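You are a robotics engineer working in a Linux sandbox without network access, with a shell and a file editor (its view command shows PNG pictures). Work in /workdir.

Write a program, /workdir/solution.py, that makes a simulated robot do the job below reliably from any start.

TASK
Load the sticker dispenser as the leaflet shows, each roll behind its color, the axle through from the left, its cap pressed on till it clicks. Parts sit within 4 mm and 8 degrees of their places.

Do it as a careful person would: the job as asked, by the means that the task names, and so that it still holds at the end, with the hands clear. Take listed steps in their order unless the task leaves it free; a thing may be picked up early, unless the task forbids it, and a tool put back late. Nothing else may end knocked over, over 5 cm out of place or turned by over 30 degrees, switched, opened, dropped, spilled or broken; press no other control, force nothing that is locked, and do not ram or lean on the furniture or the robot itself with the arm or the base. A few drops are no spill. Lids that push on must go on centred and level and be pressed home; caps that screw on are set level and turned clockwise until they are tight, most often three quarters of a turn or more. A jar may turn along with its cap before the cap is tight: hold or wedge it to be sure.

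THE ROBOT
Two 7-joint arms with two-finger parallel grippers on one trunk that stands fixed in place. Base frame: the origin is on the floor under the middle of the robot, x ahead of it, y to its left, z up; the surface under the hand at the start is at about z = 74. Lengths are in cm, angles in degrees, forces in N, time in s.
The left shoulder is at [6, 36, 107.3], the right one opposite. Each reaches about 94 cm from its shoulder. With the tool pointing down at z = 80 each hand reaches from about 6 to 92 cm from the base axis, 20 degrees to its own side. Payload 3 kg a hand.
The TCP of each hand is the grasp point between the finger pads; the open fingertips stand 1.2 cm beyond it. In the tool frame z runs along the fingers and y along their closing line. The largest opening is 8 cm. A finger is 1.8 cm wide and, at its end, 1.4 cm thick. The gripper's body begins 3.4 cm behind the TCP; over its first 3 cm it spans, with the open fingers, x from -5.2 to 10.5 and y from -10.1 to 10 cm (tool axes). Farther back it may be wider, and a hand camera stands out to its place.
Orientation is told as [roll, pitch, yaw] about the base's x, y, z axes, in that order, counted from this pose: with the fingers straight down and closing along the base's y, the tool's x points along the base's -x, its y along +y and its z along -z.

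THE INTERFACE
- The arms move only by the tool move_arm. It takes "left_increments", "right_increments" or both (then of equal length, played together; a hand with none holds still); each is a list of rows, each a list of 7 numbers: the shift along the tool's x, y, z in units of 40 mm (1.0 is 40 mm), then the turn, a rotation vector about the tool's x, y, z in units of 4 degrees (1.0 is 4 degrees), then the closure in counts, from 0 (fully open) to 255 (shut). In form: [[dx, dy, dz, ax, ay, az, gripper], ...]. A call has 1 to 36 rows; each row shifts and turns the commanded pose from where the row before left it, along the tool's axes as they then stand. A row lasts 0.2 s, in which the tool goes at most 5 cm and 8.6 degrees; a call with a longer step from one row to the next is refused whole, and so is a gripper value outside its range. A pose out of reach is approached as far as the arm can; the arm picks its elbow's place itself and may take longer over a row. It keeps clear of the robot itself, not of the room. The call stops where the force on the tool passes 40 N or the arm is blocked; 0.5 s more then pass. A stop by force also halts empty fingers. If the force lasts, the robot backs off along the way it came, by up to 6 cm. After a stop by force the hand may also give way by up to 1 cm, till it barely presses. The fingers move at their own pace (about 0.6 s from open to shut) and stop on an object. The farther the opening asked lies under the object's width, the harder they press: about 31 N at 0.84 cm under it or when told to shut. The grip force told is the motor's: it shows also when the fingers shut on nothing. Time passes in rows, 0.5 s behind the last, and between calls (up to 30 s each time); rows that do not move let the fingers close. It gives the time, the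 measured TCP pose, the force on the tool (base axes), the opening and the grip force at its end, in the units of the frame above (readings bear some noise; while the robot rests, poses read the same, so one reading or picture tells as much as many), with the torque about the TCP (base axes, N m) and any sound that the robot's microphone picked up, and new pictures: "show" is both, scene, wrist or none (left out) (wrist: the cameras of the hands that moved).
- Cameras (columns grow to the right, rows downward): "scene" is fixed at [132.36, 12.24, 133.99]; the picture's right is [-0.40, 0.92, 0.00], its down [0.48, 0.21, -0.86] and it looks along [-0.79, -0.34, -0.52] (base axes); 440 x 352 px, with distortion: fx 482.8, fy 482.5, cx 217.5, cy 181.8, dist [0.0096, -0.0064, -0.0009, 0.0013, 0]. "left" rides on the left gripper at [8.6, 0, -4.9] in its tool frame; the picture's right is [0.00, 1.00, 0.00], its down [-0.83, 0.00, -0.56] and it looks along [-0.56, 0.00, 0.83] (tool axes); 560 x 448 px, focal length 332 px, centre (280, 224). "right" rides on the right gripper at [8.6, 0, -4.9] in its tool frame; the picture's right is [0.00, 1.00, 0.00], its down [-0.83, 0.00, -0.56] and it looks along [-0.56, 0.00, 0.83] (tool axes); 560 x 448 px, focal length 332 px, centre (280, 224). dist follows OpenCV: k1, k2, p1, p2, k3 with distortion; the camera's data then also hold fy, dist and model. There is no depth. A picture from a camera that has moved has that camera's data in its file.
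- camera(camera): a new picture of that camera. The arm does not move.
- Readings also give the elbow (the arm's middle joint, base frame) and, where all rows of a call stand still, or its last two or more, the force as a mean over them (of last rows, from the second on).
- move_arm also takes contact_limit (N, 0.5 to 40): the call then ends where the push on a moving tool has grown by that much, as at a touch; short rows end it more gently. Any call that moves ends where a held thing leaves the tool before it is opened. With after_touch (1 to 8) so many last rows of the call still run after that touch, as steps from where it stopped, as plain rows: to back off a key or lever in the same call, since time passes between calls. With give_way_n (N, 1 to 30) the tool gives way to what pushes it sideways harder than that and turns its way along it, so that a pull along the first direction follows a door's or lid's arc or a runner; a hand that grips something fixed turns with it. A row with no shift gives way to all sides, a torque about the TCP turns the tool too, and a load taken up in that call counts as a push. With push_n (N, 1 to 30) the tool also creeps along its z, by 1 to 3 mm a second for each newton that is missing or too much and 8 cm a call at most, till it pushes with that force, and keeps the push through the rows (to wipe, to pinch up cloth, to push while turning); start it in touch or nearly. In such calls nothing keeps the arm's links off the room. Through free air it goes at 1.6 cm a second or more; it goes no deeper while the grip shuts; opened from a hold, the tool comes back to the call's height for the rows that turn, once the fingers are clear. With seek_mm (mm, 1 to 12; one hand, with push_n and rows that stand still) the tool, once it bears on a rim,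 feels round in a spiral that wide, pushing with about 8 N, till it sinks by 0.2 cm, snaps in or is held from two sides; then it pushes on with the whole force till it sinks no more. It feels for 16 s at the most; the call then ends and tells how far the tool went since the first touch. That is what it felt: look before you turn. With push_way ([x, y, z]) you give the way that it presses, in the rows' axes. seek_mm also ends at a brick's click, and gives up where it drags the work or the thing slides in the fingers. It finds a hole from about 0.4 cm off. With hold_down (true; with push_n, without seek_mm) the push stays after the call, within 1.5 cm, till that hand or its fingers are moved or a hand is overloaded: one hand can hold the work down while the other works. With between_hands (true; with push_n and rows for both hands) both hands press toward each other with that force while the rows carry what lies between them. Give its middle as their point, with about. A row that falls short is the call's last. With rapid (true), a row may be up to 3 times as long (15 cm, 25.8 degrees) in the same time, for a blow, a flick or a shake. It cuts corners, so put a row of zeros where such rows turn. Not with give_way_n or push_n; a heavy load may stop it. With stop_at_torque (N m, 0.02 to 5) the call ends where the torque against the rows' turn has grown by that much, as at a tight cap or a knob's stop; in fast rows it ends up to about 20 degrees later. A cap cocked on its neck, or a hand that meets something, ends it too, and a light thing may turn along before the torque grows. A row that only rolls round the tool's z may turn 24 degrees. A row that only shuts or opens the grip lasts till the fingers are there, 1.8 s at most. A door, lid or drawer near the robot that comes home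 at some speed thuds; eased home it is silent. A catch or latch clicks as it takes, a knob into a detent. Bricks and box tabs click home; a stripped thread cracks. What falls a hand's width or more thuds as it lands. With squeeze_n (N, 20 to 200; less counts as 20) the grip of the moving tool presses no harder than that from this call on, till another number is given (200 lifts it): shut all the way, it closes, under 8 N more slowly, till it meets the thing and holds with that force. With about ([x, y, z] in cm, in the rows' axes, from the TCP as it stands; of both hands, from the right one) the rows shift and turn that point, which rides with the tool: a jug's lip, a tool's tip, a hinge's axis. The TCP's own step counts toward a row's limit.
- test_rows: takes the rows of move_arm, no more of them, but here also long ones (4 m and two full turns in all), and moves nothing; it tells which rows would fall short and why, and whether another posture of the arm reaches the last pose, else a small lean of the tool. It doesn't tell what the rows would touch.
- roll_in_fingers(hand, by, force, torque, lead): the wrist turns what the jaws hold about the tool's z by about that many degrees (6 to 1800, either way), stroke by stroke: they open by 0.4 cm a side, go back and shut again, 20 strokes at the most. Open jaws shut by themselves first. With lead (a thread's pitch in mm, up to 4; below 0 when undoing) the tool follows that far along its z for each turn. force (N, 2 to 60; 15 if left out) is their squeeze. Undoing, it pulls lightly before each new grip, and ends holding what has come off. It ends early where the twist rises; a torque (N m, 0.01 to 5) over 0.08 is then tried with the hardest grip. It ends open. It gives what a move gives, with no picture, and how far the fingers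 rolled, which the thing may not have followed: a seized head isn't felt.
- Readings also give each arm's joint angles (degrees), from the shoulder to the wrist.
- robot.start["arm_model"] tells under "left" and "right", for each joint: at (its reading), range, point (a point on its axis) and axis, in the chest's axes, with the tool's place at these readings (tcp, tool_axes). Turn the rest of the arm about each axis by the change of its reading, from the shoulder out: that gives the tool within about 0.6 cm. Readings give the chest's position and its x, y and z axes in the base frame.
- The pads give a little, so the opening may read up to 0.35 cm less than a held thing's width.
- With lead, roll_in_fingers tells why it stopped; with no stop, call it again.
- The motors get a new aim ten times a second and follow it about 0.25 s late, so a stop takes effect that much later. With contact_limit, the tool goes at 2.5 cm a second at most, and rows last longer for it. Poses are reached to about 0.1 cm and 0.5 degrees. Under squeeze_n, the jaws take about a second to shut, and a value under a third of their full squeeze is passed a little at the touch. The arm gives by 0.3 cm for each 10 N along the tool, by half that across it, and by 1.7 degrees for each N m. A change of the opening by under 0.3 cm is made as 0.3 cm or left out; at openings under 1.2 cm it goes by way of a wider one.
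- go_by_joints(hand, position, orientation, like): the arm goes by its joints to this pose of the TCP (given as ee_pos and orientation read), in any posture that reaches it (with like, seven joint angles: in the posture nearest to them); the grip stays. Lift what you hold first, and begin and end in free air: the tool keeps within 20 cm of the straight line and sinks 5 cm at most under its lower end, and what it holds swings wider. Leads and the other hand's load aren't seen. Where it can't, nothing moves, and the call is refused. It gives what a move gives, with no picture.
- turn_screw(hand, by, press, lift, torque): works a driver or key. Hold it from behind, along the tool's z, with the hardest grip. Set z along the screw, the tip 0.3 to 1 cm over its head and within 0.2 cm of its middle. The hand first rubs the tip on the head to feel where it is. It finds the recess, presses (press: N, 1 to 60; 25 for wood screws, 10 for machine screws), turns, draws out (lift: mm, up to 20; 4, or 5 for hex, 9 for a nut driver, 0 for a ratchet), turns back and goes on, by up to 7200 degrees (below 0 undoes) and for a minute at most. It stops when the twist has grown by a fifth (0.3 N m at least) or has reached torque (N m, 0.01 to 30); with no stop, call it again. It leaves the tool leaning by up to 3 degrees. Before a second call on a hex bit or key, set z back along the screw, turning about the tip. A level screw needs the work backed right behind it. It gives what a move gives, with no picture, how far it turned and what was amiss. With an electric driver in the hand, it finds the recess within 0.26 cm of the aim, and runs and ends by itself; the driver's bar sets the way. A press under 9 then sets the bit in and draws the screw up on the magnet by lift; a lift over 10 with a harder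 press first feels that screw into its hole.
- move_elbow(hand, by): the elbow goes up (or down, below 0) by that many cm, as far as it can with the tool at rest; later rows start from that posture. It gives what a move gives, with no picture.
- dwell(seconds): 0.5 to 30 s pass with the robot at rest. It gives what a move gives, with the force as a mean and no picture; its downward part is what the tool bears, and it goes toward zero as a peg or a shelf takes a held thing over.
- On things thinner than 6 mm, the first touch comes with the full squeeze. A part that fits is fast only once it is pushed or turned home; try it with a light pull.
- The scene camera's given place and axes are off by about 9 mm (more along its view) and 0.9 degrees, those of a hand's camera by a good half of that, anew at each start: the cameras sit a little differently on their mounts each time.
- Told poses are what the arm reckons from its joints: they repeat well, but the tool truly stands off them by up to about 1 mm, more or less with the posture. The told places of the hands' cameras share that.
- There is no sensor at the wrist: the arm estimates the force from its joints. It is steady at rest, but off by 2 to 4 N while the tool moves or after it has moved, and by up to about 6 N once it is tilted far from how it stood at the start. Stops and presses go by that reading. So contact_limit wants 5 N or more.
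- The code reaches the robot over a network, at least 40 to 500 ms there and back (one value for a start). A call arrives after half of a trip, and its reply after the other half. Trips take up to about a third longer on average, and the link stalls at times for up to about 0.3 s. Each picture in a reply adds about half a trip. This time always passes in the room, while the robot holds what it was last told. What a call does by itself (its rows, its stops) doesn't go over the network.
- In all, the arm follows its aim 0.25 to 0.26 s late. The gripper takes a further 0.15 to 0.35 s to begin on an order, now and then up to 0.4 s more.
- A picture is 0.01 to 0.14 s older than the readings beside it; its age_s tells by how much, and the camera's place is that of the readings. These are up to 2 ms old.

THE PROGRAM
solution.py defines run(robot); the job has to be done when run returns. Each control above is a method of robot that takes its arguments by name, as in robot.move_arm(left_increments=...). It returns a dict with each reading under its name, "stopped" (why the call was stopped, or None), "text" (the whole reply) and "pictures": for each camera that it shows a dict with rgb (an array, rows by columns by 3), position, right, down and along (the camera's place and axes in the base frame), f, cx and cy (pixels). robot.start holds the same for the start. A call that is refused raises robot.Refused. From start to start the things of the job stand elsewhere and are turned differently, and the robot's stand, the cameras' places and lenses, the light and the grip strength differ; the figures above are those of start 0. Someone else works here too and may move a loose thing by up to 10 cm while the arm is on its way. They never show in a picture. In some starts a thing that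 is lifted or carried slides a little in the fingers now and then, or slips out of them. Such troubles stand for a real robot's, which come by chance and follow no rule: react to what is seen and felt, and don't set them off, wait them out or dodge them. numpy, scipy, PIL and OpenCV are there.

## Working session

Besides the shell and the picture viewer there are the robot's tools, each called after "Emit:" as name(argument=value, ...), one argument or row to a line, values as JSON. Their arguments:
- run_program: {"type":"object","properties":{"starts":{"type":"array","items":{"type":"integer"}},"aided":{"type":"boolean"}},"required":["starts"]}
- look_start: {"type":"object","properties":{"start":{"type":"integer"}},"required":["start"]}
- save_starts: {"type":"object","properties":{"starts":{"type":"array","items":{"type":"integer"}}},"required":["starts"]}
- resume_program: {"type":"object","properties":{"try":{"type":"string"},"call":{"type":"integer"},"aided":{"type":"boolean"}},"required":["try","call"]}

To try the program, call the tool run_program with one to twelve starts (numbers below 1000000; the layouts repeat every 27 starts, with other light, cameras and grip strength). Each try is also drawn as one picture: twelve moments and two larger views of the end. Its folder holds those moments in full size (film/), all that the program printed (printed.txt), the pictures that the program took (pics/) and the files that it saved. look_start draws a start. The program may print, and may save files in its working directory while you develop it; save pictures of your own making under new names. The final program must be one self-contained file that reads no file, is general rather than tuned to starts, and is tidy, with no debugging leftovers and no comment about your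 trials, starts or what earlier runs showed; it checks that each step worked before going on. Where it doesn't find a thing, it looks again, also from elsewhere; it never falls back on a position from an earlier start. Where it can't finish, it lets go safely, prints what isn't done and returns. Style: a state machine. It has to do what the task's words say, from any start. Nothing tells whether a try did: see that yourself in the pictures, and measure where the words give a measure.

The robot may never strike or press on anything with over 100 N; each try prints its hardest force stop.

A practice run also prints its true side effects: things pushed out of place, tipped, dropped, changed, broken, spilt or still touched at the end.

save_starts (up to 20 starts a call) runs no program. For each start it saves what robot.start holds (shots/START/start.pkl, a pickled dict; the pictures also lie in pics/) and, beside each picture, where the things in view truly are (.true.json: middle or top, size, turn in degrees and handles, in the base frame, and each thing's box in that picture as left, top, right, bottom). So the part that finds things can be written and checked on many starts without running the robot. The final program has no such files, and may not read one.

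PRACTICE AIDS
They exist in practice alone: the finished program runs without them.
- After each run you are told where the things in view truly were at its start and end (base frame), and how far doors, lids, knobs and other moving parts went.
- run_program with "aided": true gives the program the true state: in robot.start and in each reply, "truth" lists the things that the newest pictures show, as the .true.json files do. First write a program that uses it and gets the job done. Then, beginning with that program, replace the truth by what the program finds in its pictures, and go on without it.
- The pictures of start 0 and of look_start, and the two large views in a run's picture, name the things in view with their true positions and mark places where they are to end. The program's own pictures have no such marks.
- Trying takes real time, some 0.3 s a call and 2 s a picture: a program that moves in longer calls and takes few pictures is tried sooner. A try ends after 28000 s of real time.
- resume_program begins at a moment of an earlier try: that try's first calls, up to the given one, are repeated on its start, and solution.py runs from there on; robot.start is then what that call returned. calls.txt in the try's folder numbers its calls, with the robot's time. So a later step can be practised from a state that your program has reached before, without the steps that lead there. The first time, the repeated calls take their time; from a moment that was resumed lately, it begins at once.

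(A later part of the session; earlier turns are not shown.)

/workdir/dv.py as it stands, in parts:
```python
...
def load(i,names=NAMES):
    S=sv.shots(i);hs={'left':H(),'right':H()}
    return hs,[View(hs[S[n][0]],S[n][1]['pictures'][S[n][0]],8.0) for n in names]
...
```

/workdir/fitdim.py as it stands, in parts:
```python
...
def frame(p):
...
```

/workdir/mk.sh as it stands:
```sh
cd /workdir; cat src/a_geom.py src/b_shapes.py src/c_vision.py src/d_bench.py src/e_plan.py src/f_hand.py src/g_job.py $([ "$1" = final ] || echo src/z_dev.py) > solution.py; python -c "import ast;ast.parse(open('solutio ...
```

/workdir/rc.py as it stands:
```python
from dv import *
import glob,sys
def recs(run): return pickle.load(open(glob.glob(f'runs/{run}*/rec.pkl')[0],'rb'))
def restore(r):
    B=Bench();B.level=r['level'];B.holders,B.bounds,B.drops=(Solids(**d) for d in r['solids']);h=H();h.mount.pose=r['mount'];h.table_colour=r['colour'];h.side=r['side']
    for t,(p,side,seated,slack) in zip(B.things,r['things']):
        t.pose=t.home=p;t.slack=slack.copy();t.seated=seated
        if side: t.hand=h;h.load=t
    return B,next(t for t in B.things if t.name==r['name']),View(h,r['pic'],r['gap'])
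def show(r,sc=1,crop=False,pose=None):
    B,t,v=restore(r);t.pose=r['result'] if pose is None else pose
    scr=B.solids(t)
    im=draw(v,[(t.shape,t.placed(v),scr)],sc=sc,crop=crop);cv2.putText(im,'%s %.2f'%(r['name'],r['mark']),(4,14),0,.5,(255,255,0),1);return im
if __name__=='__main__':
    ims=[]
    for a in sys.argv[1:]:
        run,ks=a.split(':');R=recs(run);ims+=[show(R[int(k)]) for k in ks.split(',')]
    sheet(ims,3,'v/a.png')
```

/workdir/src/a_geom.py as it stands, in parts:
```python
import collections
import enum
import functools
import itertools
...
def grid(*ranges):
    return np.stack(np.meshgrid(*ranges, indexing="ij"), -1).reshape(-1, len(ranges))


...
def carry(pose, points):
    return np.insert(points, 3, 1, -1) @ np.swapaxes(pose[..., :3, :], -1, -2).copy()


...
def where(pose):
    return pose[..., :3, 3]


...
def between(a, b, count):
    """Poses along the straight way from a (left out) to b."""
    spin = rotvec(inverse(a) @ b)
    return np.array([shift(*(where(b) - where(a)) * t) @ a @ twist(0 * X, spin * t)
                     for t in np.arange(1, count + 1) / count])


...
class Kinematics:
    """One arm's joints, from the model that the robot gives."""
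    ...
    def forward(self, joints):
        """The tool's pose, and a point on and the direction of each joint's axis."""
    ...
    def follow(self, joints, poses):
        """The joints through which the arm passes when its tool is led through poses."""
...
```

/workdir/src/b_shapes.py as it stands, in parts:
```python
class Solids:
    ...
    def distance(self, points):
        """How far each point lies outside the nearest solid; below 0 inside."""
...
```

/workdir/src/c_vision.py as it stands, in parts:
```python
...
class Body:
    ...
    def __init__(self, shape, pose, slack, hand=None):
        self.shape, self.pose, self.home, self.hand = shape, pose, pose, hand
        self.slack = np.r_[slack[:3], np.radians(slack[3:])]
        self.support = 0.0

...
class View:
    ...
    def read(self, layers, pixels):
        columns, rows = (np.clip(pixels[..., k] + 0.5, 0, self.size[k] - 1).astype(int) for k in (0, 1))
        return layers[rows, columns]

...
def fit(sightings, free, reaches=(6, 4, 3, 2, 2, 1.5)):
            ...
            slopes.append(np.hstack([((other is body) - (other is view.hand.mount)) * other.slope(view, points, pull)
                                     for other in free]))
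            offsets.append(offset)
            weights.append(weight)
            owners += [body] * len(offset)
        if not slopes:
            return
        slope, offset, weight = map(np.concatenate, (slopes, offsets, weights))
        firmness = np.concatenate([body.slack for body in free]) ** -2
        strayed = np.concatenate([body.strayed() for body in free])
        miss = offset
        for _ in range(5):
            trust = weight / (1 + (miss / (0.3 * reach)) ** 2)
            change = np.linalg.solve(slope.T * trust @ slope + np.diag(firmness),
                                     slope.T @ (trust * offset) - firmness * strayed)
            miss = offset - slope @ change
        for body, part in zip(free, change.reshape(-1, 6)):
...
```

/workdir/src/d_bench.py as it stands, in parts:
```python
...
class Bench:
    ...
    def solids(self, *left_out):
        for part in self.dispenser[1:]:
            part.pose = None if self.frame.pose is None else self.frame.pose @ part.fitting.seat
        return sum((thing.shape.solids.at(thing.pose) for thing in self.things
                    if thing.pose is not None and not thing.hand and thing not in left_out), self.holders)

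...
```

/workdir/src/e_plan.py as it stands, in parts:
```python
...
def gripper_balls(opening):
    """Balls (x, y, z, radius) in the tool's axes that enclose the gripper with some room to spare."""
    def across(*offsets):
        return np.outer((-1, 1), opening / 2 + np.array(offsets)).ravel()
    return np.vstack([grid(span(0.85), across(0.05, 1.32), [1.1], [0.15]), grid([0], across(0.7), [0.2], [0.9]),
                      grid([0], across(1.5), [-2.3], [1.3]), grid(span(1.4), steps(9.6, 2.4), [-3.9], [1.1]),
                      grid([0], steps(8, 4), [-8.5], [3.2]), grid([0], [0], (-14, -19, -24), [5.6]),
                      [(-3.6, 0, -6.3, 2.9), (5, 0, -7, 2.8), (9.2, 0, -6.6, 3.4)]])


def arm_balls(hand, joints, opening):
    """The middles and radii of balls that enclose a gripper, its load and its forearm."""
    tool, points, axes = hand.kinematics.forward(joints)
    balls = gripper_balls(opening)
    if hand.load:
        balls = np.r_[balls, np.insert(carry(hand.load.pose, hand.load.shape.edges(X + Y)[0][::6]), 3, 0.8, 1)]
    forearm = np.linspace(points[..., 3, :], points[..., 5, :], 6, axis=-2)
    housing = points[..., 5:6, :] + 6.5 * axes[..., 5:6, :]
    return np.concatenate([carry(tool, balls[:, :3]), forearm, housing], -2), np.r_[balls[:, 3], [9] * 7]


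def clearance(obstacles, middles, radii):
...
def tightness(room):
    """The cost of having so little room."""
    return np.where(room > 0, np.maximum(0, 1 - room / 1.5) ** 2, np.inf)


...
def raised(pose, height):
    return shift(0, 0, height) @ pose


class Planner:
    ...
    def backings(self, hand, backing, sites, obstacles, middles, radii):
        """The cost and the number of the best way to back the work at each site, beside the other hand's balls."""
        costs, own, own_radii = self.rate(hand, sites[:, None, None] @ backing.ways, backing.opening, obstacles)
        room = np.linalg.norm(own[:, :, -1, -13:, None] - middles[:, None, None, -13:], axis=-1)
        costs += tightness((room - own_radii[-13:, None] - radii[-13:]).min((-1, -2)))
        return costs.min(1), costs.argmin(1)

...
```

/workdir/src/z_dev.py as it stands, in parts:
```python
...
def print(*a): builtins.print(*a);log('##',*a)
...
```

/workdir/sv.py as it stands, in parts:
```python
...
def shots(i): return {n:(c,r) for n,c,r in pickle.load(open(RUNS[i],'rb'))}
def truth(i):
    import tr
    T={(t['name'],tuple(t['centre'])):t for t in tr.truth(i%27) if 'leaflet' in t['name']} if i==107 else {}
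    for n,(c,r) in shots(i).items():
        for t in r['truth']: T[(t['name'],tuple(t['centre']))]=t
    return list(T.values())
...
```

View /workdir/runs/018_start107/film/11_431s.png

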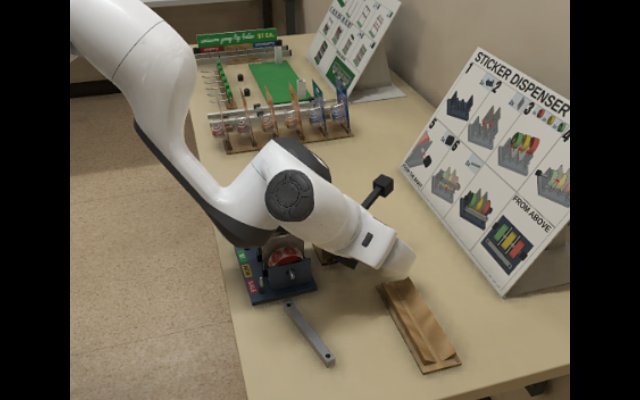

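```bash
cd /workdir; cat > t15.py <<'E'
from t11 import *
from rc import *
R=recs('018_start107');B,t,v=restore(R[34])
st=sv.shots(107)['sleft'][1]
K=Kinematics(st,'left')
J=np.array([34,60,-2,70,-59,44,-75.])
tool,p,a=K.forward(J);print(where(tool))
J2=K.follow(J,between(tool,raised(tool,-4.7),6))[-1];print(J2)
tool,p,a=K.forward(J2);print(p,a,where(tool))
ob=B.solids(t)
for s in (-13,-9,-6.5,0,6.5,9,13): q=p[5]+s*a[5];print(s,q,ob.distance(q[None]))
print(where(B.frame.pose))
E
python t15.py; grep -h "blocked" runs/*/log.txt | sed 's/.*: the arm/the arm/' | sort | uniq -c
```

```text
[76.98 -0.94 81.17]
[ 34.29  66.2   -2.77  65.59 -59.68  42.75 -73.08]
[[  6.    36.01 107.31]
 [  6.    36.01 107.31]
 [ 29.89  19.72 120.06]
 [ 32.87  18.17 112.52]
 [ 61.9    0.2   93.11]
 [ 61.9    0.2   93.11]
 [ 70.92  -4.37  83.64]] [[ 0.    0.   -1.  ]
 [ 0.56  0.83  0.  ]
 [-0.76  0.52 -0.4 ]
 [ 0.55  0.84  0.04]
 [-0.64  0.38  0.67]
 [ 0.74  0.08  0.67]
 [-0.61 -0.34  0.72]] [76.98 -0.94 76.47]
-13 [52.26 -0.88 84.46] [5.92]
-9 [55.22 -0.55 87.12] [5.35]
-6.5 [57.08 -0.34 88.78] [6.39]
0 [61.9   0.2  93.11] [10.65]
6.5 [66.72  0.74 97.44] [15.1]
9 [68.57  0.95 99.1 ] [17.07]
13 [ 71.54   1.29 101.76] [20.47]
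[59.9   2.05 73.85]
      2 the arm was blocked (forearm on something outside)  
      3 the arm was blocked one 
```

```bash
cd /workdir; cat t8.py; cat sv.py | head -40; python - <<'E'
import pickle,sv,numpy as np
o=[]
for i in range(100,127):
    m,P,tc,(lvl,*_)=pickle.load(open(f'v/cal_{i}.pkl','rb'));T=sv.truth(i)
    f=[t for t in T if 'frame' in t['name']][0]
    o.append((lvl,f['foot_top_z'][0],P['frame'][2,3]))
o=np.array(o);print(o.mean(0),o.std(0),o.min(0),o.max(0))
print(sv.truth(100)[:3])
E
grep -h -B1 -A1 "left the tool" runs/01[5-8]*/log.txt | cut -c1-170 | head -40
```

```text
from dv import *
import sys
KEY=['frame','leaflet','green','yellow','red','plate0','plate1','axle','cap','bar']
for i in map(int,sys.argv[1:]):
    t0=time.time();hs,V=load(i);T=tposes(i);B=Bench()
    mk=[calibrate_on_fingers(h,[v for v in V if v.hand is h]) for h in hs.values()]
    for t in B.things:
        if t is B.frame: t.slack[2]=.5
        if t is B.axle: B.lay_out(V)
        if t is B.cap: B.add_cradle()
        mk.append(B.search(t,V,t.rests[:1]))
        if t is B.frame: calibrate(B,V,(10,8,6,4,3,2,2))
    calibrate(B,V,(3,2,2,1.5))
    P={k:t.pose if t.pose is not None else shift() for k,t in zip(KEY,B.things)}
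    if np.linalg.norm(where(P['plate0'])-where(T['plate0']))>3: T['plate0'],T['plate1']=T['plate1'],T['plate0']
    err=[np.linalg.norm((where(P[n])-where(T[n]))[:2]) for n in P]
    fk=[]
    if len(sys.argv)>5:
      for t in B.things[:1]+B.things[2:6]+B.things[7:]:
        keep=t.pose,B.holders;B.holders=B.holders+t.shape.solids.at(t.pose);fk.append(B.search(t,V,t.rests[:1]));t.pose,B.holders=keep
    print(i,'fk',(100*np.array(fk)).astype(int),'mk',(100*np.array(mk)).astype(int),'err',(10*np.array(err)).round().astype(int),'lvl %.2f'%(B.level-T['frame'][2,3]),'edge %.1f'%(where(inverse(B.row)@B.drops.poses[0])[1]+45),'%.0f'%(time.time()-t0),flush=True)
    pickle.dump(({h:hs[h].mount.pose for h in hs},P,{h:hs[h].table_colour for h in hs},(B.level,B.holders,B.bounds,B.drops,B.row) if 0 else (B.level,*[vars(s) for s in (B.holders,B.bounds,B.drops)],B.row)),open(f'v/cal_{i}.pkl','wb'))
import glob,pickle,cv2,numpy as np
RUNS={int(p.split('start')[1].split('/')[0]):p for p in glob.glob('runs/01[345]_start*/shots.pkl')}
def shots(i): return {n:(c,r) for n,c,r in pickle.load(open(RUNS[i],'rb'))}
def truth(i):
    import tr
    T={(t['name'],tuple(t['centre'])):t for t in tr.truth(i%27) if 'leaflet' in t['name']} if i==107 else {}
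    for n,(c,r) in shots(i).items():
        for t in r['truth']: T[(t['name'],tuple(t['centre']))]=t
    return list(T.values())
def sheet(ims,cols,out):
    h=max(i.shape[0] for i in ims);w=max(i.shape[1] for i in ims)
    ims=[cv2.copyMakeBorder(i,0,h-i.shape[0],0,w-i.shape[1],0) for i in ims]
    while len(ims)%cols: ims.append(ims[0]*0)
    cv2.imwrite(out,np.vstack([np.hstack(ims[i:i+cols]) for i in range(0,len(ims),cols)]))
[73.89070001 74.         73.814691  ] [0.06051156 0.         0.07478419] [73.7389914  74.         73.61192836] [73.99887025 74.         73.90709101]
[{'name': 'dispenser frame', 'centre': [67.0, -19.6, 77.0], 'size': [15.0, 11.0, 6.0], 'yaw': -7.0, 'tilt': 0, 'foot_top_z': [74.0, 80.0]}, {'name': 'green sticker roll', 'centre': [27.7, -15.2, 77.7], 'size': [5.7, 5.7, 2.5], 'yaw': -37.0, 'tilt': 90, 'foot_top_z': [74.9, 80.6]}, {'name': 'yellow sticker roll', 'centre': [39.6, -15.6, 77.7], 'size': [5.7, 5.7, 2.5], 'yaw': -37.0, 'tilt': 90, 'foot_top_z': [74.9, 80.6]}]
  58 mo r 97.0 [84.5, -10.25, 83.77] F [0.1, -2.2, -0.7] g 6.99 J   
  59 mo r 98.9 [84.5, -10.27, 92.68] F [-1.2, -1.5, -0.1] g 0.0 J  stopped in row 4 (right hand): the held thing left the tool; the commanded pose is now the measured  
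## Setback in GRASP: the right plate is not in the fingers
--
  53 mo r 105.4 [69.96, -16.17, 80.75] F [2.1, 0.0, 0.0] g 7.01 J   
  54 mo r 107.1 [69.91, -16.15, 83.76] F [0.7, -0.4, -0.1] g 6.0 J  row 3 (right hand): the held thing left the tool one 
  55 mo r 108.7 [69.87, -16.13, 92.81] F [1.1, -0.8, -0.5] g 0.0 J   
--
  128 mo l 209.0 [29.41, -24.08, 81.24] F [-0.1, -0.5, -1.8] g 5.55 J   
  129 mo l 210.6 [29.46, -24.06, 89.96] F [-1.5, -1.5, -0.1] g 0.0 J  row 4 (left hand): the held thing left the tool one 
## Setback in GRASP: the green roll is not in the fingers
--
  77 mo r 131.6 [84.51, -10.41, 80.78] F [0.8, -1.3, 2.0] g 6.99 J   
  78 mo r 133.0 [84.52, -10.4, 83.81] F [-0.2, -1.8, 0.7] g 6.01 J  row 3 (right hand): the held thing left the tool one 
  79 mo r 134.4 [84.47, -10.37, 92.82] F [0.1, -1.7, 0.4] g 0.0 J   
```

```bash
cd /workdir; mkdir -p old; cp -r src old/src_ctx4; mkdir -p old/exp; mv src/e[0-9]*.py src/k0.py src/m0.py src/xl2.py src/xlib.py old/exp/
python - <<'E'
import re
def sub(f,a,b,n=1):
    s=open(f).read();assert s.count(a)>=1,(f,a);open(f,'w').write(s.replace(a,b) if n==0 else s.replace(a,b,n))
sub('src/a_geom.py','import collections\nimport enum','import collections\nimport dataclasses\nimport enum')
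f='src/c_vision.py'
sub(f,'''        self.shape, self.pose, self.home, self.hand = shape, pose, pose, hand
        self.slack = np.r_[slack[:3], np.radians(slack[3:])]
''','''        self.shape, self.pose, self.home, self.slack, self.hand = shape, pose, pose, slack, hand
''')
sub(f,"np.concatenate([body.slack for body in free]) ** -2","np.concatenate([np.r_[body.slack[:3], np.radians(body.slack[3:])] for body in free]) ** -2")
f='src/e_plan.py'
sub(f,'''    forearm = np.linspace(points[..., 3, :], points[..., 5, :], 6, axis=-2)
    housing = points[..., 5:6, :] + 6.5 * axes[..., 5:6, :]
    return np.concatenate([carry(tool, balls[:, :3]), forearm, housing], -2), np.r_[balls[:, 3], [9] * 7]
''','''    forearm = np.linspace(points[..., 3, :], points[..., 5, :], 6, axis=-2)
    housing = forearm[..., 3:, :] - 8.5 * axes[..., 5:6, :]
    return (np.concatenate([carry(tool, balls[:, :3]), forearm, housing], -2),
            np.r_[balls[:, 3], [8.5] * 6, 5.5, 5.5, 8])
''')
sub(f,"grid([0], [0], (-14, -19, -24), [5.6])","grid([0], [0], (-14, -20, -26), [5.8])")
sub(f,'''        room = np.linalg.norm(own[:, :, -1, -13:, None] - middles[:, None, None, -13:], axis=-1)
        costs += tightness((room - own_radii[-13:, None] - radii[-13:]).min((-1, -2)))
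''','''        big = radii > 2.5
        room = np.linalg.norm(own[:, :, -1, own_radii > 2.5, None] - middles[:, None, None, big], axis=-1)
        costs += tightness((room - own_radii[own_radii > 2.5, None] - radii[big]).min((-1, -2)))
''')
E
(OMP_NUM_THREADS=1 python t11.py $(seq 100 113) > /tmp/a.txt 2>&1 &  OMP_NUM_THREADS=1 python t11.py $(seq 114 126) > /tmp/b.txt 2>&1; wait); cat /tmp/a.txt /tmp/b.txt
```

```text
100 11+6s 4.9 [ 66 -19] -7 -> [42  2] 90 r9:2.0 r0:0.0 r0:0.0 l1:0.1 l1:0.0 l1:0.0 r1:0.6 Tl[ 51 -21] l0:1.2 l3:0.3
101 15+5s 2.9 [ 55 -28] 31 -> [44 -6] 90 r0:0.2 r0:0.0 r0:0.0 l1:0.0 l1:0.0 l1:0.0 r1:0.6 Tr[ 54 -27] l2:0.9 r0:0.2
102 10+6s 2.6 [ 58 -20] 75 -> [ 58 -16] -15 r0:0.1 r0:0.0 r0:0.0 l0:0.0 l0:0.0 l1:0.0 l0:0.6 Tl[51  0] r1:0.7 r0:0.3
103 7+5s 5.5 [ 60 -24] 93 -> [38 -6] 105 r0:1.3 r0:0.0 r0:0.0 l1:0.1 l1:0.0 l1:0.3 r1:1.2 Tr[51 -9] l2:2.0 r0:0.2
104 9+5s 2.6 [ 62 -20] -153 -> [ 58 -16] -15 r3:0.1 r4:0.0 r0:0.0 l0:0.0 l1:0.0 l1:0.0 l0:0.6 Tl[45 -6] r1:0.7 l0:0.3
105 11+5s 3.1 [ 56 -27] 87 -> [ 52 -24] -15 r0:0.7 r0:0.0 r0:0.0 l1:0.0 l1:0.0 l1:0.0 l0:0.8 Tr[36 -9] r1:0.5 r0:0.2
106 12+5s 2.3 [ 63 -20] -162 -> [48  0] 90 r0:0.1 r0:0.0 r0:0.0 l1:0.0 r0:0.4 l1:0.1 r1:0.3 Tl[60  3] l1:0.8 l3:0.4
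107 4+5s 3.0 [81  5] -16 -> [60  4] -90 l1:1.1 l0:0.0 l0:0.0 r1:0.0 r1:0.0 r1:0.0 l1:0.5 Tl[ 69 -12] r1:0.7 r3:0.2
108 12+5s 3.9 [ 56 -26] 179 -> [46 -4] 90 r0:0.3 r0:0.0 r0:0.0 l1:0.0 l1:0.1 l1:0.0 r1:0.5 Tl[60 -3] l2:0.9 r1:1.6
109 11+5s 2.6 [ 61 -15] -8 -> [ 60 -18] -15 r0:0.0 r0:0.0 r0:0.1 l0:0.0 r1:0.0 l0:0.0 l1:0.9 Tl[48  0] r1:0.8 l0:0.3
110 6+5s 2.1 [ 60 -23] -7 -> [ 54 -20] -15 r0:0.0 r0:0.0 r0:0.0 l0:0.0 l0:0.0 l1:0.0 l0:0.6 Tl[48  0] r1:0.6 r3:0.3
111 10+5s 4.9 [ 63 -25] -168 -> [ 56 -22] -30 r3:0.1 r0:0.0 r0:0.0 l0:0.0 l0:0.0 l1:0.8 l3:1.9 Tl[39 -9] r1:0.8 r0:0.3
112 9+4s 4.2 [ 55 -35] -20 -> [ 44 -10] 180 r0:0.4 r4:0.0 r4:0.0 l0:0.0 l0:0.0 l1:0.0 r1:1.3 Tr[57 -9] l1:0.6 r4:1.6
113 10+5s 4.3 [ 62 -21] -113 -> [46  2] 165 r3:0.1 r0:0.0 r1:0.8 l0:0.0 r0:0.0 l0:0.0 r3:1.1 Tr[ 60 -18] l3:1.4 l0:0.3
114 14+5s 2.8 [ 63 -24] 26 -> [44 -4] 90 r0:0.1 r0:0.0 r0:0.0 l1:0.0 l1:0.0 l1:0.0 r1:0.6 Tr[54 -3] l2:1.1 l3:0.3
115 10+6s 2.5 [ 54 -23] 175 -> [ 54 -20] -15 r3:0.1 r0:0.0 r0:0.0 l0:0.0 l0:0.0 l0:0.0 l0:0.5 Tl[39 -6] r1:0.7 r0:0.3
116 11+5s 1.6 [ 56 -16] -92 -> [ 58 -18] -15 r3:0.0 r0:0.0 r0:0.0 l1:0.0 l0:0.0 l1:0.0 l1:0.5 Tl[36 -3] r1:0.7 l3:0.2
117 10+4s 4.8 [ 75 -26] -92 -> [42 -2] 180 r3:0.1 r4:0.0 r4:0.0 l0:0.0 l1:0.0 l0:0.0 r3:1.4 Tr[ 54 -21] l1:0.9 r5:1.8
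118 9+5s 2.6 [ 65 -10] 101 -> [ 60 -12] -15 r0:0.0 l0:0.0 r0:0.0 l0:0.0 r0:0.0 l0:0.0 l1:1.4 Tl[39  0] r1:0.7 r0:0.3
119 7+5s 8.3 [ 70 -18] 4 -> [52  6] 180 r0:0.1 r1:0.8 r3:1.4 l0:0.0 r1:0.0 r0:0.0 r3:2.2 Tl[69  6] l1:1.3 l5:1.6
120 8+4s 4.6 [ 78 -20] -13 -> [42  0] 90 r9:1.0 r1:0.9 r0:0.0 l1:0.0 r0:0.0 l1:0.1 r1:0.8 Tr[ 60 -18] l0:1.2 r0:0.3
121 16+6s 1.6 [ 58 -15] -2 -> [ 54 -18] -15 r0:0.0 r0:0.0 r0:0.0 l1:0.0 l1:0.0 l0:0.0 l1:0.5 Tl[48  6] r1:0.5 l0:0.3
122 11+4s 2.1 [ 60 -22] 15 -> [ 56 -18] -15 r0:0.1 r0:0.0 r0:0.0 l0:0.0 l0:0.0 l0:0.0 l0:0.6 Tl[45 -3] r1:0.6 l0:0.3
123 12+5s 2.3 [ 58 -23] -110 -> [ 54 -24] -15 r3:0.0 r0:0.0 r0:0.0 l0:0.0 l1:0.0 l1:0.0 l1:1.0 Tr[54  0] r1:0.7 r0:0.3
124 15+6s 1.8 [ 63 -17] -65 -> [ 58 -20] -15 r0:0.0 r0:0.0 r0:0.0 l0:0.0 l0:0.0 l1:0.0 l1:0.6 Tl[51  3] r1:0.5 l3:0.4
125 4+5s 4.7 [78 -5] 43 -> [46 -6] -60 r0:0.1 l0:0.0 l0:0.0 r1:0.1 r1:0.0 r1:0.1 l3:2.4 Tr[72 -6] r0:1.0 l0:0.2
126 9+5s 6.4 [ 69 -12] -143 -> [42  6] -90 r3:0.1 l1:0.8 l3:1.4 l0:0.1 r1:0.0 r1:0.1 l3:2.0 Tl[54  3] r2:1.0 r3:0.3
```

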